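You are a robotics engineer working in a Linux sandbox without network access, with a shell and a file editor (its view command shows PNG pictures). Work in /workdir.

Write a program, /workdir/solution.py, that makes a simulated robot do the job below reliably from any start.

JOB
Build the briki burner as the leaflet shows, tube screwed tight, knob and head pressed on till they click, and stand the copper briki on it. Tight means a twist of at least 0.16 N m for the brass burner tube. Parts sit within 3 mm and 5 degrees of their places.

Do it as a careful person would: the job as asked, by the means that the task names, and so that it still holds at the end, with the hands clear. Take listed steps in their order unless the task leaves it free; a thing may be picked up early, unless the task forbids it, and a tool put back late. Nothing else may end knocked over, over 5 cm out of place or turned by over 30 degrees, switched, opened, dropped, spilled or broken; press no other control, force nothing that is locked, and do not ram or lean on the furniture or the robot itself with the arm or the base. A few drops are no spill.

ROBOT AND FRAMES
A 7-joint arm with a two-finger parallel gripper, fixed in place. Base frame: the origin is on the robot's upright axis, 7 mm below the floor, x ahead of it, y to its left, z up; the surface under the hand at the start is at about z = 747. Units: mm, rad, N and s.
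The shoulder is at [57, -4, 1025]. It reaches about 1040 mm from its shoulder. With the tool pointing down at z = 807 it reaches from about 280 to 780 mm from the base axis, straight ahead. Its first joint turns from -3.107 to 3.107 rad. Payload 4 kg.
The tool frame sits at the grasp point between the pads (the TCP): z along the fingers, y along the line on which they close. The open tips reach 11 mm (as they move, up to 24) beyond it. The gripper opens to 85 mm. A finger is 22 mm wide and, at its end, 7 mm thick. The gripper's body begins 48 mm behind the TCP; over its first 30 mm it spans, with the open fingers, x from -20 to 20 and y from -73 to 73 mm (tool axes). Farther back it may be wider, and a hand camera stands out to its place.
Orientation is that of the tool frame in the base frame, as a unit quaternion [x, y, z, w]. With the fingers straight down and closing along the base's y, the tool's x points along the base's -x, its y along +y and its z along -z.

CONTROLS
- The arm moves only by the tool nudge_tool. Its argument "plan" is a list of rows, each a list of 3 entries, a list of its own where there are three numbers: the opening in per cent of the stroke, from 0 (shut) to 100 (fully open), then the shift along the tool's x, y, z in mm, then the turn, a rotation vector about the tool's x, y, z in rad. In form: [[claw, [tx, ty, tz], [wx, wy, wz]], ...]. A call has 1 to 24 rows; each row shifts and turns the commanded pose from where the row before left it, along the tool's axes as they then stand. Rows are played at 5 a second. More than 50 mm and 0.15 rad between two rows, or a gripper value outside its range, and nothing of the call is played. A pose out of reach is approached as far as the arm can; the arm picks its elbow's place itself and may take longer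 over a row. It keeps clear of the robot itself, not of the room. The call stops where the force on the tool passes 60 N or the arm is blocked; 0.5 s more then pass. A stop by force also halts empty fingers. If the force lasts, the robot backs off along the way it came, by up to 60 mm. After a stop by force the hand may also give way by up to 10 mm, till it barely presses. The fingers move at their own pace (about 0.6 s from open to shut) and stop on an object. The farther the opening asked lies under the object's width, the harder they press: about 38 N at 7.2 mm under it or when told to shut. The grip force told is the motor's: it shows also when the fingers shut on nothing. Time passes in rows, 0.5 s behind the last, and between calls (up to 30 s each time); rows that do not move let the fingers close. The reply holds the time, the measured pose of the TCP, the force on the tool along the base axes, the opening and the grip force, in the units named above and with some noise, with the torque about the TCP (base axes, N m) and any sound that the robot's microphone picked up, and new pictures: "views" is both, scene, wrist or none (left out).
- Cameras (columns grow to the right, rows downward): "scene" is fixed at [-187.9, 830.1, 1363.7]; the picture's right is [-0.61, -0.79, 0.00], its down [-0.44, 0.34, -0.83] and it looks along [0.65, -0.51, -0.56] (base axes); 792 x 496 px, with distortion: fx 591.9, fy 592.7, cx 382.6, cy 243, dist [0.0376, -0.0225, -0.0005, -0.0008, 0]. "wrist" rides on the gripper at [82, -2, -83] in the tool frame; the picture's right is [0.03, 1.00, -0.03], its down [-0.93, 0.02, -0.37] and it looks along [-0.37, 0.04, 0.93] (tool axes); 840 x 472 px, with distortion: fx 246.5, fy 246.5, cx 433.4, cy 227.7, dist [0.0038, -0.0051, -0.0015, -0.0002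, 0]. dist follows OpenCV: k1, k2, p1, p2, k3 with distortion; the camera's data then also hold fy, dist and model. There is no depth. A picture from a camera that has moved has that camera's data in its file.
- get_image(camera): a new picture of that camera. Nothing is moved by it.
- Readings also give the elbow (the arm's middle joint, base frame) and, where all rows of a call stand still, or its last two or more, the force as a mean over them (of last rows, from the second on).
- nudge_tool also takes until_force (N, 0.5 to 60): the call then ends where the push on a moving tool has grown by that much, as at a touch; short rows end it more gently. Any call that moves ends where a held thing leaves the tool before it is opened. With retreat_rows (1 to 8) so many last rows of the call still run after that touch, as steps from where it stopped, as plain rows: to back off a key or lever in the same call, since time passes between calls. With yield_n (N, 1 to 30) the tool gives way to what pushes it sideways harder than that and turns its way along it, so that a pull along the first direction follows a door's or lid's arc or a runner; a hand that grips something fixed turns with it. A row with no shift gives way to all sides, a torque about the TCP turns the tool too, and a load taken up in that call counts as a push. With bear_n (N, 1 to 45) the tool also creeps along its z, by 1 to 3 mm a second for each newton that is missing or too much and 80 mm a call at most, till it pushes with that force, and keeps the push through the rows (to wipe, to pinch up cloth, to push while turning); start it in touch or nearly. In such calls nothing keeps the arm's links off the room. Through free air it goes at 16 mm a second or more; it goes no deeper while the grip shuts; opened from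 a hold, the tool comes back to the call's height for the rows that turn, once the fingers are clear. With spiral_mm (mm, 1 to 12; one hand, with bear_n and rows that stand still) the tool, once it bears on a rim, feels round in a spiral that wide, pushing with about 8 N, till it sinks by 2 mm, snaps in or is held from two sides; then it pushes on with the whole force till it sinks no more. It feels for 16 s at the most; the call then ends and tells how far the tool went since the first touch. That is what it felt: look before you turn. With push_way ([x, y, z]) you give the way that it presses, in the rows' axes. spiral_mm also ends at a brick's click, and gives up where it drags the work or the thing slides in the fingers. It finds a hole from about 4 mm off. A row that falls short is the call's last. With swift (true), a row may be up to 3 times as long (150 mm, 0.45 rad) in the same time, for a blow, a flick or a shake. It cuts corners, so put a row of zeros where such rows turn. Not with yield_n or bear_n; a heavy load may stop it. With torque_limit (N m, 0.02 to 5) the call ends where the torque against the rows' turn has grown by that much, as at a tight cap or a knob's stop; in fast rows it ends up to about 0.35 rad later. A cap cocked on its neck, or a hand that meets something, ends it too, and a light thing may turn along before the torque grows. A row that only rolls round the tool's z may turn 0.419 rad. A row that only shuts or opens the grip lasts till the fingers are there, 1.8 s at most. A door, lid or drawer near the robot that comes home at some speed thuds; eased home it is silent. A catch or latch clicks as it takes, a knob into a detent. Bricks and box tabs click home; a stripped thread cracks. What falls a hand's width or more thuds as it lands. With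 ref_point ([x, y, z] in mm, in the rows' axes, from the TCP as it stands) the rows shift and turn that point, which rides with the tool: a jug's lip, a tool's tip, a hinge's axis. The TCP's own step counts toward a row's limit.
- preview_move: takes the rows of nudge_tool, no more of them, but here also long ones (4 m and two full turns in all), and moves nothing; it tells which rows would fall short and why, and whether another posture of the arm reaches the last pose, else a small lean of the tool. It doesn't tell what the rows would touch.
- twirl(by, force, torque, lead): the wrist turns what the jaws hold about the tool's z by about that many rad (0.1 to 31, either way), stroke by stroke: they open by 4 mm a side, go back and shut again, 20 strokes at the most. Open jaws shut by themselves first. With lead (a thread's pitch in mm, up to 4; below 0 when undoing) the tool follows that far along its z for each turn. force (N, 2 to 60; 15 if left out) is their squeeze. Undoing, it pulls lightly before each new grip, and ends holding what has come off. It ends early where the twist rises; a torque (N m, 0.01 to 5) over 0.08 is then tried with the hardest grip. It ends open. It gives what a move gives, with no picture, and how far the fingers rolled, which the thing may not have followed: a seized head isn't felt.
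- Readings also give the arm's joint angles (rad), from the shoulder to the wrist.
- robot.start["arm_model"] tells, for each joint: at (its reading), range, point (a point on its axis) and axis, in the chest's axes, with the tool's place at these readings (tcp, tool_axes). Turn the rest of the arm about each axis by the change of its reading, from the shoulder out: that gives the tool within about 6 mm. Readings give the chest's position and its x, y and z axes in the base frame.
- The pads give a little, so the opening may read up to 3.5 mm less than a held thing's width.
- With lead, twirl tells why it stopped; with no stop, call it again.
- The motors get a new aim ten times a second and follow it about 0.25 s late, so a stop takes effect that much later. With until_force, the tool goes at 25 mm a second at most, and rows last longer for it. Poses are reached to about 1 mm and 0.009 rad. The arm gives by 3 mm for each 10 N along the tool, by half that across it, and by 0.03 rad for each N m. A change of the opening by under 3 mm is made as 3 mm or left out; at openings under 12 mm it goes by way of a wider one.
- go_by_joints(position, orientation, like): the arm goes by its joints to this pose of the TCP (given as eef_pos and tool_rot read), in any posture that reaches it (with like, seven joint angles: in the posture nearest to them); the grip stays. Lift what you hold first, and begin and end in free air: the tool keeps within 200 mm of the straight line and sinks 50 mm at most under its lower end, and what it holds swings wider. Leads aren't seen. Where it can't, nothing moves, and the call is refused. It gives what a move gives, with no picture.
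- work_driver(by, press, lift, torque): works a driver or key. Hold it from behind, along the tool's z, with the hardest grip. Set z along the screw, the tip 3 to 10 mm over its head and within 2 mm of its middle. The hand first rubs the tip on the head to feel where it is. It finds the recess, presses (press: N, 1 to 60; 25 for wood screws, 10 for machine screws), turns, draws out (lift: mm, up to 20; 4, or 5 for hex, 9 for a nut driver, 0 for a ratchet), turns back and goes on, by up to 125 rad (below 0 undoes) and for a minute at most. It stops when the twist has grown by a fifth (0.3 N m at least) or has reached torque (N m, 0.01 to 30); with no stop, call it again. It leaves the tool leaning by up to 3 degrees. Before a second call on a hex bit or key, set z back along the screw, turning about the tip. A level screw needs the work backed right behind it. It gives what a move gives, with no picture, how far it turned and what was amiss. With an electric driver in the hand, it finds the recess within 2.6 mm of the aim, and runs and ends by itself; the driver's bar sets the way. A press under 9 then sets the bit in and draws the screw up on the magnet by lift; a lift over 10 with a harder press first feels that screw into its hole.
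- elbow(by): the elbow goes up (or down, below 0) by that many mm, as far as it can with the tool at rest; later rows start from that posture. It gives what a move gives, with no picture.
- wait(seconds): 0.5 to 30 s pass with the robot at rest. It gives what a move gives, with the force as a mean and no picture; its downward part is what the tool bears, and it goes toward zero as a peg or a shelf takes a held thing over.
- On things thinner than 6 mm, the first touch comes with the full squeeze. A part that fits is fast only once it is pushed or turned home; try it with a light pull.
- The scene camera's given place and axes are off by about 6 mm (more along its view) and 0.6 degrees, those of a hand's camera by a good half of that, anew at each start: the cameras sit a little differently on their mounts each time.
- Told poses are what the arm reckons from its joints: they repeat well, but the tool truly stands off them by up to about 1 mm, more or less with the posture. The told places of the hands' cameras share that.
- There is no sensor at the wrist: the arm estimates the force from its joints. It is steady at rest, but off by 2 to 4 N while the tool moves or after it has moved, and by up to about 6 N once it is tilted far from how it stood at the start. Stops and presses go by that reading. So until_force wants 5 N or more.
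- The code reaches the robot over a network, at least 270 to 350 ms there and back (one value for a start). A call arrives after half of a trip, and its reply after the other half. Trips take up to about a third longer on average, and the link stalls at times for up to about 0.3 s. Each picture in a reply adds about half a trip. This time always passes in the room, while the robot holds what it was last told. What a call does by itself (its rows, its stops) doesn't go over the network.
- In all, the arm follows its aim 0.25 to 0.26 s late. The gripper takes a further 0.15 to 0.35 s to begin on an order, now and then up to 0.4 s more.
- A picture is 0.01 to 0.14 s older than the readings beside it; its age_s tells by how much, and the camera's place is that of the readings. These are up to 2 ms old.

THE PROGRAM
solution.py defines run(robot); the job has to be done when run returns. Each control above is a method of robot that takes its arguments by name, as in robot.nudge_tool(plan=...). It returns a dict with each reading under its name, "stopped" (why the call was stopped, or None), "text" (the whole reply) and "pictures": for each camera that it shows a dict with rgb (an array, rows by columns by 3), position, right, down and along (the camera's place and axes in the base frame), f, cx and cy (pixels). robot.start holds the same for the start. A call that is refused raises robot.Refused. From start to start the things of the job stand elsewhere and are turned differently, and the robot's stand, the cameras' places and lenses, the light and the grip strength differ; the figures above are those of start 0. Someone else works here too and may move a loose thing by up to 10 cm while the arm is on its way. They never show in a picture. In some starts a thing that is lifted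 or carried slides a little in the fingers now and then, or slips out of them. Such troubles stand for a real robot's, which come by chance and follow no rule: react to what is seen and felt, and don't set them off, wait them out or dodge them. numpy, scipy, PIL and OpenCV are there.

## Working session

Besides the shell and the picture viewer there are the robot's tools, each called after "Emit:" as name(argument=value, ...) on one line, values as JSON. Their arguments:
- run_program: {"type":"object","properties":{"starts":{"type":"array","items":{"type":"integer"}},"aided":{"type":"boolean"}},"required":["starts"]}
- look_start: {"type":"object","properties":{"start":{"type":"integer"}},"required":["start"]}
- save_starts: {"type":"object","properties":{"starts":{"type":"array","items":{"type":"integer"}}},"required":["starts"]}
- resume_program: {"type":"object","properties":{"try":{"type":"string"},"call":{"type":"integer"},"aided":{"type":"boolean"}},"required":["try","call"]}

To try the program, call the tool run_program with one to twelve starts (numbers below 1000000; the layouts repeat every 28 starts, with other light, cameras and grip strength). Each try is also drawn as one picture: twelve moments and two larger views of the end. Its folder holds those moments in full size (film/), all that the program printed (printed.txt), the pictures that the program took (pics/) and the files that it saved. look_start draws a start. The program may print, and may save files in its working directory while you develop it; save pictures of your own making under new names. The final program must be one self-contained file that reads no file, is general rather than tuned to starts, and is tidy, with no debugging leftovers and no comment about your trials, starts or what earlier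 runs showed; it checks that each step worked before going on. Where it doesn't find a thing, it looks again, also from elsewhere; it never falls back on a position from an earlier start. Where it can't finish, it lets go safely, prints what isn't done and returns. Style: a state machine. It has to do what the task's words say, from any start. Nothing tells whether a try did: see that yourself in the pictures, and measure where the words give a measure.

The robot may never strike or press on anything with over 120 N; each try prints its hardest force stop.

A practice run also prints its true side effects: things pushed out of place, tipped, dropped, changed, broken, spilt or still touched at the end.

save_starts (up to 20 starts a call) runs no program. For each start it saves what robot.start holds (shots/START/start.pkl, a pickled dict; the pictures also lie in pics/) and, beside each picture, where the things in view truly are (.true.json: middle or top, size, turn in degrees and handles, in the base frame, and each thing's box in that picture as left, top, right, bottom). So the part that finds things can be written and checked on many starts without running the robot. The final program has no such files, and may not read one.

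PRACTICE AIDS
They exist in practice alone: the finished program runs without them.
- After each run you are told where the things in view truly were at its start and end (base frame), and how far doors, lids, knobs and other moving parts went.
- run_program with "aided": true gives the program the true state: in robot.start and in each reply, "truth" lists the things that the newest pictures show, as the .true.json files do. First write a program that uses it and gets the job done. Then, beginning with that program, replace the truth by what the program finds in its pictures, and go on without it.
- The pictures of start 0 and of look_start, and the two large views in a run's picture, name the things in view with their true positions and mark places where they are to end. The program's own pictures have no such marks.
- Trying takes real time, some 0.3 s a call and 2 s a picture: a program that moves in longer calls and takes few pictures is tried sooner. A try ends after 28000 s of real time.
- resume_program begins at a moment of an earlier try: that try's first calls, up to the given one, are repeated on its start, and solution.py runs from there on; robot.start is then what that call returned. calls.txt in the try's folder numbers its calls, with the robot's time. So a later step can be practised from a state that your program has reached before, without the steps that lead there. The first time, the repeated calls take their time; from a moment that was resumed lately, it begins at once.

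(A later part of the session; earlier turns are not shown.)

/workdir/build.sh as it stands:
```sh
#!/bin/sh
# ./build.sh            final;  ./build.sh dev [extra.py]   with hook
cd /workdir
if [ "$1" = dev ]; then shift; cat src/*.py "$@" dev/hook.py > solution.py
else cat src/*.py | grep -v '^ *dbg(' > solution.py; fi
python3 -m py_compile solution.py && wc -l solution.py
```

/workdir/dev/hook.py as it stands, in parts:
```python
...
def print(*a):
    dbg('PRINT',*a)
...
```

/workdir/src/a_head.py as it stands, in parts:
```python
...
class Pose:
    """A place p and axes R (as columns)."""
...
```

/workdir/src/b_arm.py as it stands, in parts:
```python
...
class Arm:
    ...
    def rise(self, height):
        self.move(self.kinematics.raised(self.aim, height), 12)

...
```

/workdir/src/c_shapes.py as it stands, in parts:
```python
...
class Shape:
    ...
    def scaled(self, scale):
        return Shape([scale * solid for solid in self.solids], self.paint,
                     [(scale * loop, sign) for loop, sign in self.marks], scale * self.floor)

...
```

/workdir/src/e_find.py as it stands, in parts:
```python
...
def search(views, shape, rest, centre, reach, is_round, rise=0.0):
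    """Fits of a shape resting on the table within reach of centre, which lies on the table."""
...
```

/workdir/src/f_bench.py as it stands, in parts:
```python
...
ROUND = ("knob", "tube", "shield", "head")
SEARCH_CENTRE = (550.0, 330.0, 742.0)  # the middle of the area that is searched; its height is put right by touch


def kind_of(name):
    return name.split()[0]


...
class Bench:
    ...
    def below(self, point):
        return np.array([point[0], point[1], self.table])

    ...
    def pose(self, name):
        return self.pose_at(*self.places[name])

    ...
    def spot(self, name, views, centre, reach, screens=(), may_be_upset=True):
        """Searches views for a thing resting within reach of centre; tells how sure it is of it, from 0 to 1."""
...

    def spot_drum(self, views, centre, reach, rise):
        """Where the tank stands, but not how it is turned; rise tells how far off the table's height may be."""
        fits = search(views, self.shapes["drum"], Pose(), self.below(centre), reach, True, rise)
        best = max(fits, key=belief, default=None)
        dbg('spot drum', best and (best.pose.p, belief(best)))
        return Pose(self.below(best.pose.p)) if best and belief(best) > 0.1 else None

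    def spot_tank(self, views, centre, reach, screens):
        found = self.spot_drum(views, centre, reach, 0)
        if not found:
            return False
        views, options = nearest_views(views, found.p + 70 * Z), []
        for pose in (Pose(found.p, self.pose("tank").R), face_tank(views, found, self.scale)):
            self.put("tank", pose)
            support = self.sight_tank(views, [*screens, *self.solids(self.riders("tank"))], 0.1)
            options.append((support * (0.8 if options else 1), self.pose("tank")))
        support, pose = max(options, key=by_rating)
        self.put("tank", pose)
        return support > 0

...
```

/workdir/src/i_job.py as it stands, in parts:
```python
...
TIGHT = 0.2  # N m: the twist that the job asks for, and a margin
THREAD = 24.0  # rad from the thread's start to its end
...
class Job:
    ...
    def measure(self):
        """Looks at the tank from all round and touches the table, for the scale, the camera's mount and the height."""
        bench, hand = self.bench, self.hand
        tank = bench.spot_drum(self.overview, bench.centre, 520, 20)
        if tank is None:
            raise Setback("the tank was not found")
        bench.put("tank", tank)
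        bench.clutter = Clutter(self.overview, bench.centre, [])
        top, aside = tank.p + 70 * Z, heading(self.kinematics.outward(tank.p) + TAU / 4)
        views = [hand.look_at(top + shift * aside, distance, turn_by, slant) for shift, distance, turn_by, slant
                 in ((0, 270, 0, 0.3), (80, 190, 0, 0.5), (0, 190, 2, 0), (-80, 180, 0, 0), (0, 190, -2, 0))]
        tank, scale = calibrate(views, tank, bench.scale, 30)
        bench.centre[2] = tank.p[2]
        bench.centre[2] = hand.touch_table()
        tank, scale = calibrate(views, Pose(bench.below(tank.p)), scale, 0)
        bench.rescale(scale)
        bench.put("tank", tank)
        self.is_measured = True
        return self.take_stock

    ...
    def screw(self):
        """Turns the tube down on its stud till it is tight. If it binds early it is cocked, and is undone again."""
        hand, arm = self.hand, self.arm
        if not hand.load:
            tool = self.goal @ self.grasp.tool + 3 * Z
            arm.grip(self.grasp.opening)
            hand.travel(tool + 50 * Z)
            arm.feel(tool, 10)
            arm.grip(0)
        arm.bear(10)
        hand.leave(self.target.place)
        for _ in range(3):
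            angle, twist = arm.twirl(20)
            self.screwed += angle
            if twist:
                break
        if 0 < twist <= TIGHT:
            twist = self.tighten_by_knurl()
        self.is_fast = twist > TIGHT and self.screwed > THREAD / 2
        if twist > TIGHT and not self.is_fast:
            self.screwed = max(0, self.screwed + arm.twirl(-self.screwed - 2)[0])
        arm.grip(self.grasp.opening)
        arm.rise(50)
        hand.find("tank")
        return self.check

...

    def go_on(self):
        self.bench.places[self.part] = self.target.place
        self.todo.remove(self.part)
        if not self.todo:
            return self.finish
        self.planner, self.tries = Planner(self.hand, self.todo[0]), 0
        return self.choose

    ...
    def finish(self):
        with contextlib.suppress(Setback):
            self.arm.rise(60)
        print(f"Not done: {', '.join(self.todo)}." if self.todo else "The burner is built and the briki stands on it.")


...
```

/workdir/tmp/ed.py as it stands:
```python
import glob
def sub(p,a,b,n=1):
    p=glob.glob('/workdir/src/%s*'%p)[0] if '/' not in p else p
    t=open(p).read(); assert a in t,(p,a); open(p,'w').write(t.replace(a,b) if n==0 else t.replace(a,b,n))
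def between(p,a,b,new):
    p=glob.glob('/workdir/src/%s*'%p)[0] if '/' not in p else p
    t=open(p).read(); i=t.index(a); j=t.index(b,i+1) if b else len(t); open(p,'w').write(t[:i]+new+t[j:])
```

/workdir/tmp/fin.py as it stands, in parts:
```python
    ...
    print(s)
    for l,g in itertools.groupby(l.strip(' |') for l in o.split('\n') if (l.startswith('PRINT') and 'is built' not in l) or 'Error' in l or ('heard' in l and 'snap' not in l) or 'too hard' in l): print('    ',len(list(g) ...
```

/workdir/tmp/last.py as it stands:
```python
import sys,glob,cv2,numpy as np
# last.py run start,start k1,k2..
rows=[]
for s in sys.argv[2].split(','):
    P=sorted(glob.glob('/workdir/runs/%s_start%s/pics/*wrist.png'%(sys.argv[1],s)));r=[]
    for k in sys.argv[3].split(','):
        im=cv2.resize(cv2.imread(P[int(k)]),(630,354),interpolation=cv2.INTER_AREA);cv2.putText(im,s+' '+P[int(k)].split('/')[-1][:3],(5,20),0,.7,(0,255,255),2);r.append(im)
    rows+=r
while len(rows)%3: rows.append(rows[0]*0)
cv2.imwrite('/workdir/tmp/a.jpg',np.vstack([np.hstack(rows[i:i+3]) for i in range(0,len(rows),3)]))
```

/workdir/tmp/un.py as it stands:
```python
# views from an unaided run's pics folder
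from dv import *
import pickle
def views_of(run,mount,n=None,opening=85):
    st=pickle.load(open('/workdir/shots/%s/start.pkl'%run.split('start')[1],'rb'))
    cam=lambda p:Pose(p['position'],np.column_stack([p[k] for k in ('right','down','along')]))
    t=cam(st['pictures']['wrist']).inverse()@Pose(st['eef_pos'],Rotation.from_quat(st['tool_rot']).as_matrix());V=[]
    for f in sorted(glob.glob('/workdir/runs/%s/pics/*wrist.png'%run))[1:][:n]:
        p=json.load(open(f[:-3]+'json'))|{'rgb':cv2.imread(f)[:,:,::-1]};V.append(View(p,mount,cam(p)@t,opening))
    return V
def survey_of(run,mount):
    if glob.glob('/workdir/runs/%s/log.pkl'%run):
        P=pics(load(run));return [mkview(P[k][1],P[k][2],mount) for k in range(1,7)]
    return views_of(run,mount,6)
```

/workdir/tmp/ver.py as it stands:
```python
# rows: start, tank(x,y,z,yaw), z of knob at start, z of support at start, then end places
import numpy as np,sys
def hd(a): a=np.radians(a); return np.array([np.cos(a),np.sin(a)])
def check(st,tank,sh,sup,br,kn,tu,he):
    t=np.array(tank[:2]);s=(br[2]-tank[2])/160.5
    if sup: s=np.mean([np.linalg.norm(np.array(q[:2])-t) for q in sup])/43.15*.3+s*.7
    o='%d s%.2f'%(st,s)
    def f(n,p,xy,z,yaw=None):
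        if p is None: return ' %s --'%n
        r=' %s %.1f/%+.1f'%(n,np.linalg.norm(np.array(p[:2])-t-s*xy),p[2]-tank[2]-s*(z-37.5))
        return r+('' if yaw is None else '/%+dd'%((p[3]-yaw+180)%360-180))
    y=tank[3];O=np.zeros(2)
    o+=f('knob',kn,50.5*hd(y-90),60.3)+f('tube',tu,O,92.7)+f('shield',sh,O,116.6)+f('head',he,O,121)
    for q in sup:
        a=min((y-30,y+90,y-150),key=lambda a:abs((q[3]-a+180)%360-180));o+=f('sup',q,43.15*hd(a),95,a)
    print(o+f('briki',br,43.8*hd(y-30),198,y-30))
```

View /workdir/tmp/a.jpg

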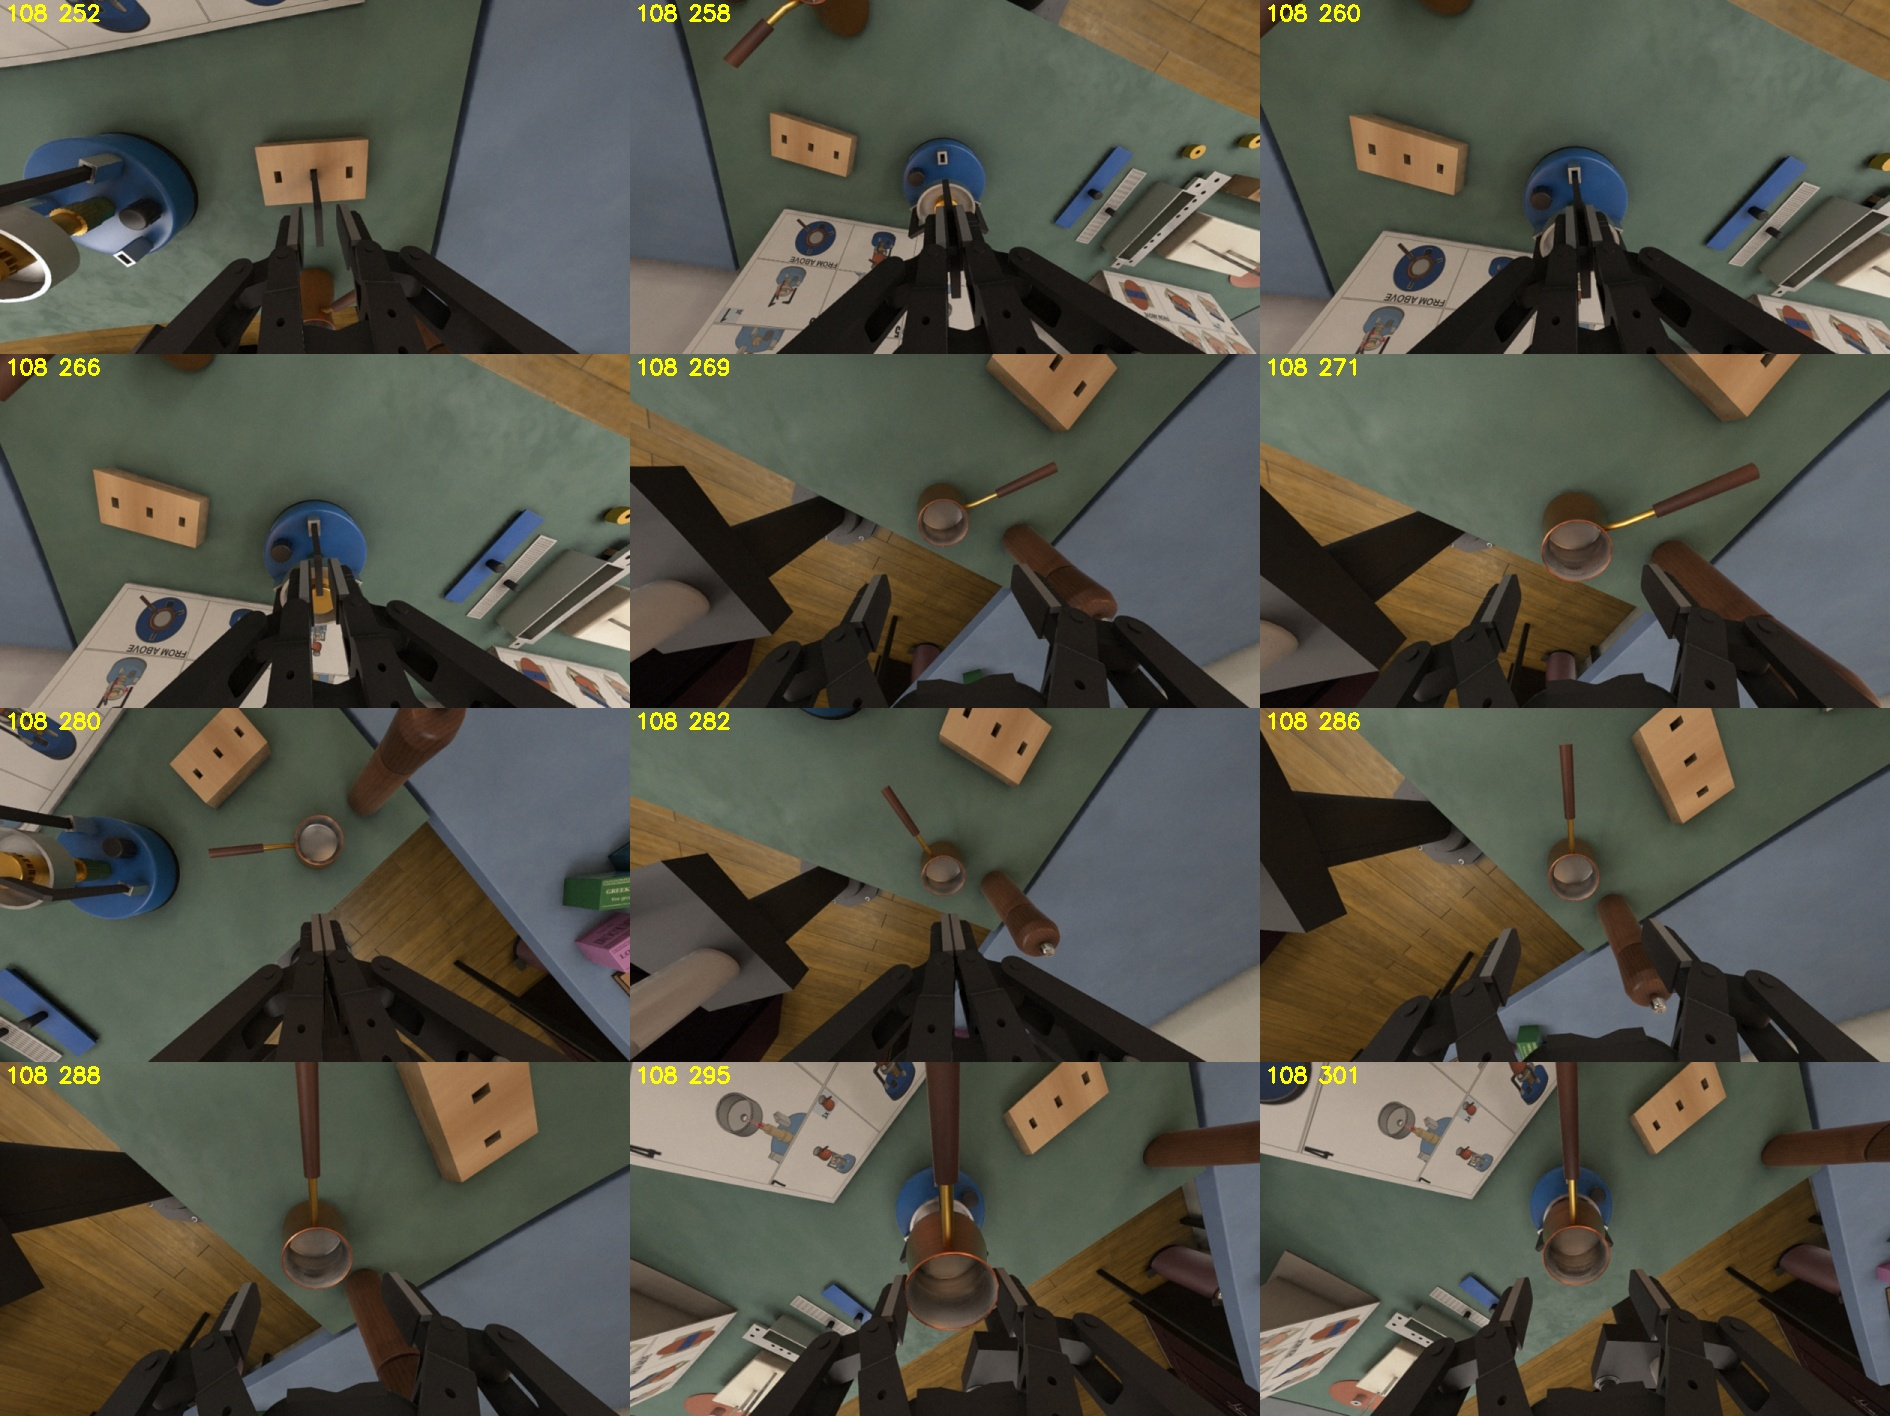

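```bash
cd /workdir/tmp && python3 - <<'E'
from ed import *
between('f_','    def spot_drum(','        best = max(fits, key=belief','''    def spot_drum(self, views, centre, reach, rise=0.0, sizes=(1,)):
        """Where the tank stands, but not how it is turned; rise and sizes allow for an unsure height and scale."""
        shapes = [self.shapes["drum"].scaled(size) for size in sizes]
        fits = [fit for shape in shapes for fit in search(views, shape, Pose(), self.below(centre), reach, True, rise)]
''')
sub('f_','self.spot_drum(views, centre, reach, 0)','self.spot_drum(views, centre, reach)')
sub('i_','bench.spot_drum(self.overview, bench.centre, 520, 20)','bench.spot_drum(self.overview, bench.centre, SEARCH_REACH, rise=20, sizes=(0.93, 1, 1.07))')
sub('i_','bench.centre, 520','bench.centre, SEARCH_REACH',0)
sub('f_','''its height is put right by touch
''','''its height is put right by touch
SEARCH_REACH = 520.0
''')
sub('i_','''                bench.spot(name, views, bench.centre, SEARCH_REACH, may_be_upset=self.tries and kind_of(name) == self.kind)
''','''                may_be_upset = self.tries and kind_of(name) == self.kind
                bench.spot(name, views, bench.centre, SEARCH_REACH, may_be_upset=may_be_upset)
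''')
E
cd ..; grep -l "too hard\|passes 60\|force on the tool" runs/02[6-9]*/out.txt runs/03*/out.txt; for r in 026_start69 026_start74 034_start95; do echo == $r; grep -n -B7 -A4 "too hard" runs/$r/out.txt | cut -c1-200; done
```

```text
runs/026_start63/out.txt
runs/026_start64/out.txt
runs/026_start65/out.txt
runs/026_start66/out.txt
runs/026_start67/out.txt
runs/026_start68/out.txt
runs/026_start69/out.txt
runs/026_start70/out.txt
runs/026_start71/out.txt
runs/026_start72/out.txt
runs/026_start73/out.txt
runs/026_start74/out.txt
runs/027_start64/out.txt
runs/027_start75/out.txt
runs/030_start59/out.txt
runs/030_start60/out.txt
runs/030_start64/out.txt
runs/030_start69/out.txt
runs/030_start76/out.txt
runs/030_start77/out.txt
runs/030_start78/out.txt
runs/030_start79/out.txt
runs/030_start80/out.txt
runs/030_start81/out.txt
runs/030_start82/out.txt
runs/030_start83/out.txt
runs/031_start79/out.txt
runs/031_start83/out.txt
runs/031_start84/out.txt
runs/032_start83/out.txt
runs/033_start83/out.txt
runs/034_start85/out.txt
runs/034_start86/out.txt
runs/034_start87/out.txt
runs/034_start88/out.txt
runs/034_start89/out.txt
runs/034_start90/out.txt
runs/034_start91/out.txt
runs/034_start92/out.txt
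runs/034_start93/out.txt
runs/034_start94/out.txt
runs/034_start95/out.txt
runs/034_start96/out.txt
runs/035_start85/out.txt
runs/035_start97/out.txt
runs/035_start98/out.txt
== 026_start69
== 026_start74
== 034_start95
```

```bash
cd /workdir; cat runs/02[6-9]*/out.txt runs/03*/out.txt | grep '^ *|' | sed 's/[-0-9.]\+/N/g' | cut -c1-130 | sort | uniq -c | sort -rn | head -40
```

```text
    578       | stopped in row N: the force on the tool changed by as much as was asked; the commanded pose now lies on the row's line, as
    219       | stops so far: N, the hardest at N N
     89       | strokes: N
     89       | fingers rolled: N
     86       | heard: snap
     82       | the tool went since the first touch: [N, N, N]
     69       | stopped in row N: it sank and bears again, or is held from two sides; the commanded pose is now the measured one
     41       | stopped: the twist at the wrist rose to the torque asked for
     40       | out of reach, approached as far as the arm can: row N (row N: joint N at its end (N is at the shoulder); short by N mm and
     20       | stopped in row N: the held thing left the tool; the commanded pose is now the measured one
      8       | stopped: the held thing left the tool; the commanded pose is now the measured one
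      6       | heard: thud
      5       | stopped: it turns too hard, or the strokes slip, at about N N m
      3       | stopped in row N: the force on the tool passed its limit at N N (the readings are from after the stop); the commanded pose
      1       | stopped in row N: the torque grew by the amount asked; the commanded pose is now the measured one
      1       | heard: thud, thud, thud
```

```bash
cd /workdir; grep -B6 -A5 "passed its limit" runs/02[6-9]*/out.txt runs/03*/out.txt | cut -c6-210 | sed 's/.out.txt//'; grep -B1 "out of reach" runs/03[3-9]*/out.txt | cut -c6-230 | sed 's/.out.txt//' | head -40
```

```text
026_start74-  #121 creep<push<press  t445 [483.5, 467.0, 898.6] F [-3.2, -8.4, 24.8] w 0.0 q3 -0.03
026_start74-  #122 creep<push<press  t447 [482.9, 466.7, 898.1] F [-2.7, -10.3, 29.1] w 0.0 q3 -0.03
026_start74-  #123 creep<push<press  t448 [483.3, 466.9, 897.6] F [-5.3, -10.9, 33.5] w 0.0 q3 -0.03
026_start74-  #124 creep<push<press  t449 [483.5, 466.8, 894.1] F [-1.2, 0.0, 2.1] w 0.0 q3 -0.03
026_start74-      | heard: snap
026_start74-      | stops so far: 1, the hardest at 60 N
026_start74:      | stopped in row 1: the force on the tool passed its limit at 60 N (the readings are from after the stop); the commanded pose is now the measured one
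026_start74-pressed -0.349886715891671 True
026_start74-  #125 go<move<rise  t451 [483.7, 467.1, 943.7] F [1.6, -1.7, -2.0] w 0.0 q3 -0.04
026_start74-      | stops so far: 1, the hardest at 60 N
026_start74-STATE check head
026_start74-seated head [-0.39 -0.48 -6.22  0.  ] q 0.78 in 0.89 shown 1.00 ERR [0.4 0.6 0.1] 0.0 tilt 0

030_start69-  #118 creep<push<press  t427 [462.4, 256.2, 887.7] F [0.8, 0.6, 14.3] w 0.0 q3 0.01
030_start69-  #119 creep<push<press  t428 [462.4, 256.6, 887.0] F [-0.2, -0.2, 19.0] w 0.0 q3 0.01
030_start69-  #120 creep<push<press  t430 [462.5, 256.4, 886.1] F [-0.5, 0.0, 23.1] w 0.0 q3 0.01
030_start69-  #121 creep<push<press  t431 [462.1, 256.2, 882.7] F [0.1, -0.3, 0.9] w 0.0 q3 0.01
030_start69-      | heard: snap
030_start69-      | stops so far: 1, the hardest at 60 N
030_start69:      | stopped in row 2: the force on the tool passed its limit at 60 N (the readings are from after the stop); the commanded pose is now the measured one
030_start69-pressed -0.24892338026450034 True
030_start69-  #122 go<move<rise  t433 [462.8, 256.8, 932.7] F [0.4, 0.5, -2.7] w 0.0 q3 0.01
030_start69-      | stops so far: 1, the hardest at 60 N
030_start69-STATE check head
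030_start69-seated head [-0.29  0.43 -5.7   0.  ] q 0.79 in 0.86 shown 0.89 ERR [-0.3  0.5  0.5] 0.0 tilt 0

034_start95-  #117 creep<push<press  t407 [643.0, 293.0, 883.9] F [0.6, -1.0, 19.9] w 0.0 q3 -0.04
034_start95-  #118 creep<push<press  t408 [643.0, 293.0, 883.4] F [-0.6, -2.0, 23.1] w 0.0 q3 -0.04
034_start95-  #119 creep<push<press  t409 [642.9, 293.2, 883.0] F [0.8, -1.0, 25.9] w 0.0 q3 -0.04
034_start95-  #120 creep<push<press  t410 [642.3, 292.9, 879.5] F [1.1, -0.1, 0.3] w 0.0 q3 -0.04
034_start95-      | heard: snap
034_start95-      | stops so far: 1, the hardest at 60 N
034_start95:      | stopped in row 2: the force on the tool passed its limit at 60 N (the readings are from after the stop); the commanded pose is now the measured one
034_start95-pressed -0.4500224995880444 True
034_start95-  #121 go<move<rise  t412 [642.7, 293.9, 929.2] F [-0.4, 0.0, -2.0] w 0.0 q3 -0.04
034_start95-      | stops so far: 1, the hardest at 60 N
034_start95-STATE check head
034_start95-seated head [ 0.02  0.18 -5.27  0.  ] q 0.78 in 0.85 shown 1.00 1 ERR [ 0.2 -0.1 -1.3] 0.0 tilt 0
033_start83-  #116 go<move<rise  t1029 [405.3, 415.5, 1191.4] F [-1.1, -0.8, -0.4] w 62.4 q3 -0.03
033_start83:      | out of reach, approached as far as the arm can: row 10 (row 10: joint 6 at its end (1 is at the shoulder); short by 7.0 mm and 0.0 rad)
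033_start83-  #117 go<move<rise  t1030 [403.7, 414.4, 1194.5] F [0.6, 0.9, 0.0] w 62.4 q3 -0.03
033_start83:      | out of reach, approached as far as the arm can: row 1 (row 1: joint 6 at its end (1 is at the shoulder); short by 7.0 mm and 0.0 rad)
033_start83-  #118 go<move<rise  t1031 [402.8, 413.6, 1197.0] F [0.8, -0.3, -1.1] w 62.4 q3 -0.03
033_start83:      | out of reach, approached as far as the arm can: row 1 (row 1: joint 6 at its end (1 is at the shoulder); short by 6.0 mm and 0.0 rad)

034_start86-  #189 go<move<rise  t602 [524.5, 287.5, 1203.6] F [0.0, -0.8, -1.1] w 64.0 q3 0.04
034_start86:      | out of reach, approached as far as the arm can: row 12 (row 12: joint 6 at its end (1 is at the shoulder); short by 10.0 mm and 0.035 rad)

034_start86-  #191 go<move<rise  t605 [518.0, 282.6, 1211.4] F [0.5, 0.5, -1.9] w 64.0 q3 -0.31
034_start86:      | out of reach, approached as far as the arm can: row 1 (row 1: joint 6 at its end (1 is at the shoulder); short by 5.0 mm and 0.07 rad)

034_start88-  #188 go<move<rise  t613 [428.0, 404.8, 1197.4] F [1.1, 1.4, -1.2] w 62.9 q3 -0.12
034_start88:      | out of reach, approached as far as the arm can: row 11 (row 11: joint 6 at its end (1 is at the shoulder); short by 9.0 mm and 0.017 rad)
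034_start88-  #189 go<move<rise  t614 [425.4, 402.6, 1200.0] F [0.7, -1.4, -0.7] w 62.9 q3 -0.12
034_start88:      | out of reach, approached as far as the arm can: row 1 (row 1: joint 6 at its end (1 is at the shoulder); short by 6.0 mm and 0.0 rad)
034_start88-  #190 go<move<rise  t615 [424.5, 401.3, 1203.0] F [1.1, -0.4, -1.0] w 62.9 q3 -0.12
034_start88:      | out of reach, approached as far as the arm can: row 1 (row 1: joint 6 at its end (1 is at the shoulder); short by 5.0 mm and 0.0 rad)

034_start89-  #209 go<move<rise  t684 [494.5, 322.3, 1191.8] F [-0.9, -0.7, -0.7] w 64.9 q3 -0.02
034_start89:      | out of reach, approached as far as the arm can: row 11 (row 11: joint 6 at its end (1 is at the shoulder); short by 12.0 mm and 0.0 rad)
034_start89-  #210 go<move<rise  t685 [492.8, 321.7, 1195.0] F [-1.3, 0.0, -2.1] w 64.9 q3 -0.02
034_start89:      | out of reach, approached as far as the arm can: row 1 (row 1: joint 6 at its end (1 is at the shoulder); short by 8.0 mm and 0.0 rad)
034_start89-  #211 go<move<rise  t686 [491.2, 319.7, 1198.2] F [-1.7, 0.1, -1.7] w 64.9 q3 -0.02
034_start89:      | out of reach, approached as far as the arm can: row 1 (row 1: joint 6 at its end (1 is at the shoulder); short by 6.0 mm and 0.0 rad)

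034_start90-  #258 go<move<rise  t869 [538.3, 275.2, 1193.4] F [3.7, -0.6, -5.5] w 67.2 q3 -0.12
034_start90:      | out of reach, approached as far as the arm can: row 12 (row 12: joint 6 at its end (1 is at the shoulder); short by 12.0 mm and 0.017 rad)

034_start90-  #260 go<move<rise  t872 [525.5, 268.4, 1214.3] F [2.6, -1.1, -1.8] w 67.2 q3 -0.22
034_start90:      | out of reach, approached as far as the arm can: row 1 (row 1: joint 6 at its end (1 is at the shoulder); short by 5.0 mm and 0.07 rad)

034_start92-  #210 go<move<rise  t651 [394.0, 438.9, 1193.5] F [0.8, 2.8, -0.1] w 62.8 q3 -0.08
034_start92:      | out of reach, approached as far as the arm can: row 13 (row 13: joint 6 at its end (1 is at the shoulder); short by 12.0 mm and 0.017 rad)

034_start92-  #212 go<move<rise  t653 [391.4, 433.6, 1206.2] F [2.2, 2.4, 0.7] w 62.8 q3 0.05
034_start92:      | out of reach, approached as far as the arm can: row 1 (row 1: joint 6 at its end (1 is at the shoulder); short by 4.0 mm and 0.052 rad)

034_start94-  #190 go<move<rise  t639 [456.8, 371.0, 1190.4] F [-0.9, -1.0, -1.0] w 61.9 q3 -0.05
```

```bash
cd /workdir/tmp && python3 - <<'E'
from ed import *
sub('i_','''        self.is_fast = twist > TIGHT and self.screwed > THREAD / 2
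''','''        print(f"tube: turned by {self.screwed:.0f} rad, to a twist of {twist:.2f} N m")
        self.is_fast = twist > TIGHT and self.screwed > THREAD / 2
''')
sub('i_','''    def go_on(self):
''','''    def go_on(self):
        print(f"{self.part}: {'clicked home' if self.arm.clicked else 'in its place'}")
''')
sub('i_','''            self.arm.rise(60)
''','''            self.arm.rise(np.clip(self.bench.table + 400 - self.arm.pose.p[2], 0, 60))
''')
sub('/workdir/tmp/fin.py',"'is built' not in l)","not re.search('is built|: in its place|clicked home|twist of 0.25',l))")
sub('/workdir/tmp/fin.py',"or 'too hard' in l","or 'passed its limit' in l")
E
cd .. && ./build.sh dev
```

```text
2089 solution.py
```

Emit:
run_program(starts=[100,112,113,114,115,116,117,118,119,120,121,122], aided=true)

```text
start 100: the program ran to its end; ended at 785 s after 322 calls; force stops 0; side effects: none; picture: runs/038_start100/film.png
truly, at the start (base frame, mm): blue burner tank middle [532.0, 347.0, 770.0], turned 8.0 degrees; steel wind shield middle [496.0, 624.0, 743.0], turned 24.0 degrees; black pot support middle [609.0, 157.0, 788.0], turned -18.0 degrees; black pot support middle [621.0, 195.0, 788.0], turned -18.0 degrees; black pot support middle [633.0, 232.0, 788.0], turned -18.0 degrees; copper briki middle [670.0, 446.0, 787.0], turned 126.0 degrees; black valve knob middle [399.0, 624.0, 745.0], turned -143.0 degrees; brass burner tube middle [453.0, 553.0, 747.0], turned 86.0 degrees; brass burner head middle [355.0, 430.0, 745.0], turned 120.0 degrees; small parts block middle [637.0, 190.0, 748.0], turned -18.0 degrees
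truly, at the end (base frame, mm): blue burner tank middle [533.0, 347.0, 770.0], turned -14.0 degrees; steel wind shield middle [533.0, 347.0, 844.0], turned -7.0 degrees; black pot support middle [561.0, 320.0, 824.0], turned -44.0 degrees; black pot support middle [543.0, 385.0, 824.0], turned 76.0 degrees; black pot support middle [495.0, 337.0, 824.0], turned -164.0 degrees; copper briki middle [563.0, 319.0, 920.0], turned -43.0 degrees; black valve knob middle [521.0, 301.0, 792.0], turned 83.0 degrees; brass burner tube middle [533.0, 347.0, 823.0], turned 42.0 degrees; brass burner head middle [533.0, 347.0, 848.0], turned 90.0 degrees

start 112: the program ran to its end; ended at 623 s after 251 calls; force stops 0; side effects: none; picture: runs/038_start112/film.png
truly, at the start (base frame, mm): blue burner tank middle [469.0, 463.0, 785.0], turned -52.0 degrees; steel wind shield middle [198.0, 496.0, 756.0], turned -61.0 degrees; black pot support middle [535.0, 336.0, 804.0], turned -27.0 degrees; black pot support middle [554.0, 374.0, 804.0], turned -27.0 degrees; black pot support middle [574.0, 412.0, 804.0], turned -27.0 degrees; copper briki middle [317.0, 340.0, 803.0], turned -100.0 degrees; black valve knob middle [252.0, 387.0, 757.0], turned -21.0 degrees; brass burner tube middle [349.0, 538.0, 760.0], turned 141.0 degrees; brass burner head middle [387.0, 581.0, 757.0], turned 62.0 degrees; blue trough lid middle [212.0, 642.0, 762.0], turned 46.0 degrees; small parts block middle [570.0, 366.0, 761.0], turned -27.0 degrees
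truly, at the end (base frame, mm): blue burner tank middle [469.0, 462.0, 785.0], turned -51.0 degrees; steel wind shield middle [469.0, 463.0, 865.0], turned -83.0 degrees; black pot support middle [475.0, 420.0, 844.0], turned -81.0 degrees; black pot support middle [429.0, 478.0, 844.0], turned 159.0 degrees; black pot support middle [502.0, 489.0, 844.0], turned 39.0 degrees; copper briki middle [477.0, 419.0, 948.0], turned -80.0 degrees; black valve knob middle [428.0, 430.0, 809.0], turned -135.0 degrees; brass burner tube middle [469.0, 462.0, 842.0], turned -43.0 degrees; brass burner head middle [469.0, 462.0, 870.0], turned 10.0 degrees; small parts block middle [570.0, 366.0, 761.0], turned -27.0 degrees

start 113: the program ran to its end; ended at 602 s after 243 calls; force stops 0; side effects: none; picture: runs/038_start113/film.png
truly, at the start (base frame, mm): blue burner tank middle [495.0, 357.0, 768.0], turned -21.0 degrees; steel wind shield middle [461.0, 621.0, 742.0], turned -132.0 degrees; black pot support middle [640.0, 158.0, 784.0], turned -9.0 degrees; black pot support middle [645.0, 194.0, 784.0], turned -9.0 degrees; black pot support middle [651.0, 231.0, 784.0], turned -9.0 degrees; copper briki middle [847.0, 307.0, 783.0], turned -98.0 degrees; black valve knob middle [495.0, 522.0, 744.0], turned -3.0 degrees; brass burner tube middle [610.0, 432.0, 746.0], turned -96.0 degrees; brass burner head middle [536.0, 200.0, 744.0], turned -139.0 degrees; pepper mill middle [365.0, 496.0, 825.0], turned 101.0 degrees; brass thumb nut middle [154.0, 618.0, 744.0], turned -81.0 degrees; blue trough lid middle [347.0, 646.0, 750.0], turned 48.0 degrees
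truly, at the end (base frame, mm): blue burner tank middle [497.0, 357.0, 768.0], turned -41.0 degrees; steel wind shield middle [497.0, 356.0, 837.0], turned 171.0 degrees; black pot support middle [522.0, 386.0, 819.0], turned 49.0 degrees; black pot support middle [509.0, 321.0, 819.0], turned -71.0 degrees; black pot support middle [460.0, 364.0, 819.0], turned 169.0 degrees; copper briki middle [510.0, 321.0, 910.0], turned -71.0 degrees; black valve knob middle [468.0, 323.0, 789.0], turned -29.0 degrees; brass burner tube middle [497.0, 357.0, 817.0], turned -127.0 degrees; brass burner head middle [497.0, 357.0, 842.0], turned -166.0 degrees; pepper mill middle [365.0, 496.0, 825.0], turned 101.0 degrees; small parts block middle [659.0, 192.0, 747.0], turned -9.0 degrees

start 114: the program ran to its end; ended at 640 s after 255 calls; force stops 0; side effects: none; picture: runs/038_start114/film.png
truly, at the start (base frame, mm): blue burner tank middle [579.0, 355.0, 775.0], turned -37.0 degrees; steel wind shield middle [407.0, 479.0, 748.0], turned 59.0 degrees; black pot support middle [554.0, 181.0, 791.0], turned -59.0 degrees; black pot support middle [587.0, 201.0, 791.0], turned -59.0 degrees; black pot support middle [620.0, 220.0, 791.0], turned -59.0 degrees; copper briki middle [730.0, 119.0, 790.0], turned -145.0 degrees; black valve knob middle [671.0, 412.0, 750.0], turned 73.0 degrees; brass burner tube middle [479.0, 280.0, 752.0], turned -141.0 degrees; brass burner head middle [537.0, 74.0, 750.0], turned -81.0 degrees; tumbler middle [350.0, 334.0, 786.0], turned 144.0 degrees; brass thumb nut middle [191.0, 541.0, 750.0], turned -85.0 degrees; blue trough lid middle [371.0, 574.0, 755.0], turned 40.0 degrees
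truly, at the end (base frame, mm): blue burner tank middle [579.0, 355.0, 775.0], turned -37.0 degrees; steel wind shield middle [580.0, 356.0, 846.0], turned 140.0 degrees; black pot support middle [594.0, 320.0, 827.0], turned -67.0 degrees; black pot support middle [602.0, 386.0, 827.0], turned 53.0 degrees; black pot support middle [541.0, 360.0, 827.0], turned 173.0 degrees; copper briki middle [594.0, 318.0, 920.0], turned -67.0 degrees; black valve knob middle [551.0, 318.0, 796.0], turned 81.0 degrees; brass burner tube middle [579.0, 355.0, 826.0], turned -61.0 degrees; brass burner head middle [579.0, 355.0, 850.0], turned -74.0 degrees; small parts block middle [594.0, 187.0, 753.0], turned -59.0 degrees; tumbler middle [350.0, 334.0, 786.0], turned 144.0 degrees; briki burner leaflet middle [777.0, 557.0, 877.0], turned -47.0 degrees

start 115: the program ran to its end; ended at 675 s after 254 calls; force stops 0; side effects: none; picture: runs/038_start115/film.png
truly, at the start (base frame, mm): blue burner tank middle [398.0, 257.0, 784.0], turned 22.0 degrees; steel wind shield middle [570.0, 392.0, 756.0], turned 168.0 degrees; black pot support middle [698.0, 164.0, 802.0], turned 161.0 degrees; black pot support middle [684.0, 126.0, 802.0], turned 161.0 degrees; black pot support middle [671.0, 87.0, 802.0], turned 161.0 degrees; copper briki middle [541.0, 177.0, 801.0], turned 36.0 degrees; black valve knob middle [344.0, 464.0, 757.0], turned 1.0 degrees; brass burner tube middle [310.0, 405.0, 760.0], turned -146.0 degrees; brass burner head middle [532.0, 530.0, 757.0], turned 67.0 degrees
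truly, at the end (base frame, mm): blue burner tank middle [397.0, 256.0, 784.0], turned 21.0 degrees; steel wind shield middle [397.0, 257.0, 860.0], turned -52.0 degrees; black pot support middle [371.0, 224.0, 840.0], turned -129.0 degrees; black pot support middle [382.0, 296.0, 840.0], turned 111.0 degrees; black pot support middle [438.0, 249.0, 840.0], turned -9.0 degrees; copper briki middle [439.0, 248.0, 939.0], turned -10.0 degrees; black valve knob middle [414.0, 211.0, 806.0], turned -8.0 degrees; brass burner tube middle [397.0, 256.0, 838.0], turned 92.0 degrees; brass burner head middle [397.0, 256.0, 864.0], turned -63.0 degrees

start 116: the program ran to its end; ended at 753 s after 280 calls; force stops 0; side effects: none; picture: runs/038_start116/film.png
truly, at the start (base frame, mm): blue burner tank middle [468.0, 478.0, 780.0], turned -119.0 degrees; steel wind shield middle [381.0, 600.0, 754.0], turned -56.0 degrees; black pot support middle [644.0, 242.0, 796.0], turned -101.0 degrees; black pot support middle [681.0, 234.0, 796.0], turned -101.0 degrees; black pot support middle [719.0, 227.0, 796.0], turned -101.0 degrees; copper briki middle [550.0, 361.0, 795.0], turned -148.0 degrees; black valve knob middle [223.0, 525.0, 755.0], turned -85.0 degrees; brass burner tube middle [456.0, 272.0, 758.0], turned 158.0 degrees; brass burner head middle [366.0, 406.0, 755.0], turned 64.0 degrees
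truly, at the end (base frame, mm): blue burner tank middle [468.0, 478.0, 780.0], turned -120.0 degrees; steel wind shield middle [469.0, 478.0, 851.0], turned -102.0 degrees; black pot support middle [436.0, 459.0, 832.0], turned -150.0 degrees; black pot support middle [468.0, 516.0, 832.0], turned 90.0 degrees; black pot support middle [502.0, 459.0, 832.0], turned -30.0 degrees; copper briki middle [435.0, 458.0, 924.0], turned -148.0 degrees; black valve knob middle [429.0, 500.0, 801.0], turned -161.0 degrees; brass burner tube middle [468.0, 478.0, 830.0], turned -103.0 degrees; brass burner head middle [468.0, 478.0, 855.0], turned 64.0 degrees; briki burner leaflet middle [640.0, 645.0, 873.0], turned -55.0 degrees

start 117: the program ran to its end; ended at 701 s after 270 calls; force stops 0; side effects: none; picture: runs/038_start117/film.png
truly, at the start (base frame, mm): blue burner tank middle [539.0, 345.0, 771.0], turned 147.0 degrees; steel wind shield middle [348.0, 359.0, 743.0], turned 171.0 degrees; black pot support middle [541.0, 155.0, 788.0], turned -46.0 degrees; black pot support middle [570.0, 182.0, 788.0], turned -46.0 degrees; black pot support middle [598.0, 210.0, 788.0], turned -46.0 degrees; copper briki middle [759.0, 150.0, 787.0], turned -73.0 degrees; black valve knob middle [504.0, 78.0, 745.0], turned 75.0 degrees; brass burner tube middle [503.0, 214.0, 748.0], turned 65.0 degrees; brass burner head middle [437.0, 164.0, 745.0], turned 84.0 degrees; small parts block middle [581.0, 171.0, 748.0], turned -46.0 degrees
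truly, at the end (base frame, mm): blue burner tank middle [533.0, 344.0, 771.0], turned 142.0 degrees; steel wind shield middle [534.0, 343.0, 845.0], turned 132.0 degrees; black pot support middle [508.0, 311.0, 825.0], turned -128.0 degrees; black pot support middle [518.0, 380.0, 825.0], turned 112.0 degrees; black pot support middle [573.0, 338.0, 825.0], turned -8.0 degrees; copper briki middle [518.0, 381.0, 922.0], turned 113.0 degrees; black valve knob middle [562.0, 381.0, 793.0], turned 97.0 degrees; brass burner tube middle [533.0, 344.0, 824.0], turned 122.0 degrees; brass burner head middle [533.0, 344.0, 850.0], turned 76.0 degrees; briki burner leaflet middle [796.0, 457.0, 874.0], turned -33.0 degrees; small parts block middle [580.0, 170.0, 748.0], turned -46.0 degrees

start 118: the program ran to its end; ended at 704 s after 295 calls; force stops 0; side effects: none; picture: runs/038_start118/film.png
truly, at the start (base frame, mm): blue burner tank middle [609.0, 334.0, 767.0], turned 118.0 degrees; steel wind shield middle [413.0, 478.0, 739.0], turned -58.0 degrees; black pot support middle [607.0, 138.0, 785.0], turned -40.0 degrees; black pot support middle [634.0, 169.0, 785.0], turned -40.0 degrees; black pot support middle [660.0, 201.0, 785.0], turned -40.0 degrees; copper briki middle [790.0, 242.0, 784.0], turned -49.0 degrees; black valve knob middle [369.0, 384.0, 740.0], turned 87.0 degrees; brass burner tube middle [707.0, 445.0, 743.0], turned 130.0 degrees; brass burner head middle [509.0, 203.0, 740.0], turned 179.0 degrees; small parts block middle [646.0, 159.0, 744.0], turned -40.0 degrees
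truly, at the end (base frame, mm): blue burner tank middle [609.0, 334.0, 767.0], turned 117.0 degrees; steel wind shield middle [609.0, 334.0, 843.0], turned -122.0 degrees; black pot support middle [573.0, 315.0, 823.0], turned -153.0 degrees; black pot support middle [611.0, 375.0, 823.0], turned 87.0 degrees; black pot support middle [643.0, 312.0, 823.0], turned -33.0 degrees; copper briki middle [612.0, 377.0, 922.0], turned 87.0 degrees; black valve knob middle [653.0, 356.0, 789.0], turned 69.0 degrees; brass burner tube middle [609.0, 334.0, 821.0], turned 125.0 degrees; brass burner head middle [609.0, 334.0, 848.0], turned 175.0 degrees; small parts block middle [646.0, 158.0, 744.0], turned -40.0 degrees

start 119: the program ran to its end; ended at 637 s after 266 calls; force stops 1, the hardest at 60 N; side effects: none; picture: runs/038_start119/film.png
truly, at the start (base frame, mm): blue burner tank middle [441.0, 230.0, 768.0], turned 152.0 degrees; steel wind shield middle [381.0, 528.0, 740.0], turned 61.0 degrees; black pot support middle [647.0, 271.0, 786.0], turned -103.0 degrees; black pot support middle [687.0, 262.0, 786.0], turned -103.0 degrees; black pot support middle [727.0, 252.0, 786.0], turned -103.0 degrees; copper briki middle [584.0, 61.0, 785.0], turned -177.0 degrees; black valve knob middle [492.0, 485.0, 742.0], turned -62.0 degrees; brass burner tube middle [562.0, 339.0, 745.0], turned -50.0 degrees; brass burner head middle [279.0, 339.0, 742.0], turned 5.0 degrees; pepper mill middle [793.0, -70.0, 822.0], turned -161.0 degrees; small parts block middle [683.0, 245.0, 745.0], turned -103.0 degrees
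truly, at the end (base frame, mm): blue burner tank middle [441.0, 230.0, 768.0], turned 151.0 degrees; steel wind shield middle [441.0, 230.0, 845.0], turned 135.0 degrees; black pot support middle [421.0, 193.0, 825.0], turned -119.0 degrees; black pot support middle [419.0, 266.0, 825.0], turned 121.0 degrees; black pot support middle [483.0, 231.0, 825.0], turned 1.0 degrees; copper briki middle [420.0, 266.0, 925.0], turned 120.0 degrees; black valve knob middle [465.0, 273.0, 791.0], turned -77.0 degrees; brass burner tube middle [441.0, 230.0, 823.0], turned 14.0 degrees; brass burner head middle [441.0, 230.0, 850.0], turned -25.0 degrees

start 120: the program ran to its end; ended at 633 s after 250 calls; force stops 0; side effects: none; picture: runs/038_start120/film.png
truly, at the start (base frame, mm): blue burner tank middle [424.0, 516.0, 768.0], turned 77.0 degrees; steel wind shield middle [313.0, 265.0, 742.0], turned -113.0 degrees; black pot support middle [413.0, 165.0, 785.0], turned -39.0 degrees; black pot support middle [438.0, 195.0, 785.0], turned -39.0 degrees; black pot support middle [462.0, 225.0, 785.0], turned -39.0 degrees; copper briki middle [662.0, 308.0, 784.0], turned 10.0 degrees; black valve knob middle [548.0, 375.0, 743.0], turned 130.0 degrees; brass burner tube middle [305.0, 426.0, 746.0], turned 47.0 degrees; brass burner head middle [357.0, 332.0, 743.0], turned 32.0 degrees; kitchen roll middle [646.0, 92.0, 849.0], turned -42.0 degrees; small parts block middle [450.0, 185.0, 746.0], turned -39.0 degrees
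truly, at the end (base frame, mm): blue burner tank middle [421.0, 514.0, 768.0], turned -178.0 degrees; steel wind shield middle [421.0, 515.0, 840.0], turned -97.0 degrees; black pot support middle [422.0, 475.0, 821.0], turned -88.0 degrees; black pot support middle [455.0, 535.0, 821.0], turned 32.0 degrees; black pot support middle [387.0, 532.0, 821.0], turned 152.0 degrees; copper briki middle [386.0, 532.0, 914.0], turned 151.0 degrees; black valve knob middle [420.0, 560.0, 789.0], turned -168.0 degrees; brass burner tube middle [421.0, 514.0, 819.0], turned 138.0 degrees; brass burner head middle [421.0, 514.0, 844.0], turned 48.0 degrees; briki burner leaflet middle [693.0, 592.0, 860.0], turned -42.0 degrees; blue trough lid middle [267.0, 602.0, 749.0], turned 59.0 degrees

start 121: the program ran to its end; ended at 615 s after 237 calls; force stops 0; side effects: none; picture: runs/038_start121/film.png
truly, at the start (base frame, mm): blue burner tank middle [470.0, 186.0, 783.0], turned 122.0 degrees; steel wind shield middle [290.0, 342.0, 757.0], turned -96.0 degrees; black pot support middle [610.0, 145.0, 799.0], turned -54.0 degrees; black pot support middle [641.0, 167.0, 799.0], turned -54.0 degrees; black pot support middle [672.0, 189.0, 799.0], turned -54.0 degrees; copper briki middle [790.0, 78.0, 798.0], turned 37.0 degrees; black valve knob middle [354.0, 430.0, 758.0], turned -11.0 degrees; brass burner tube middle [601.0, 328.0, 761.0], turned 128.0 degrees; brass burner head middle [486.0, 372.0, 758.0], turned -143.0 degrees; blue trough lid middle [341.0, 546.0, 764.0], turned 23.0 degrees
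truly, at the end (base frame, mm): blue burner tank middle [465.0, 186.0, 783.0], turned 114.0 degrees; steel wind shield middle [466.0, 186.0, 853.0], turned -134.0 degrees; black pot support middle [431.0, 171.0, 834.0], turned -156.0 degrees; black pot support middle [496.0, 164.0, 834.0], turned -36.0 degrees; black pot support middle [470.0, 224.0, 834.0], turned 84.0 degrees; copper briki middle [470.0, 224.0, 926.0], turned 83.0 degrees; black valve knob middle [507.0, 204.0, 804.0], turned -65.0 degrees; small parts block middle [649.0, 154.0, 761.0], turned -54.0 degrees

start 122: the program ran to its end; ended at 603 s after 233 calls; force stops 0; side effects: none; picture: runs/038_start122/film.png
truly, at the start (base frame, mm): blue burner tank middle [493.0, 406.0, 775.0], turned -40.0 degrees; steel wind shield middle [297.0, 568.0, 749.0], turned -51.0 degrees; black pot support middle [506.0, 223.0, 792.0], turned -35.0 degrees; black pot support middle [527.0, 254.0, 792.0], turned -35.0 degrees; black pot support middle [549.0, 285.0, 792.0], turned -35.0 degrees; copper briki middle [689.0, 336.0, 791.0], turned 167.0 degrees; black valve knob middle [603.0, 444.0, 751.0], turned 58.0 degrees; brass burner tube middle [407.0, 331.0, 753.0], turned -154.0 degrees; brass burner head middle [296.0, 334.0, 751.0], turned 8.0 degrees; small parts block middle [540.0, 245.0, 754.0], turned -35.0 degrees
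truly, at the end (base frame, mm): blue burner tank middle [493.0, 406.0, 775.0], turned -51.0 degrees; steel wind shield middle [493.0, 406.0, 846.0], turned -14.0 degrees; black pot support middle [523.0, 429.0, 827.0], turned 39.0 degrees; black pot support middle [498.0, 368.0, 827.0], turned -81.0 degrees; black pot support middle [458.0, 419.0, 827.0], turned 159.0 degrees; copper briki middle [499.0, 367.0, 918.0], turned -80.0 degrees; black valve knob middle [458.0, 377.0, 796.0], turned 66.0 degrees; brass burner tube middle [493.0, 406.0, 825.0], turned -95.0 degrees; small parts block middle [539.0, 245.0, 754.0], turned -35.0 degrees
```

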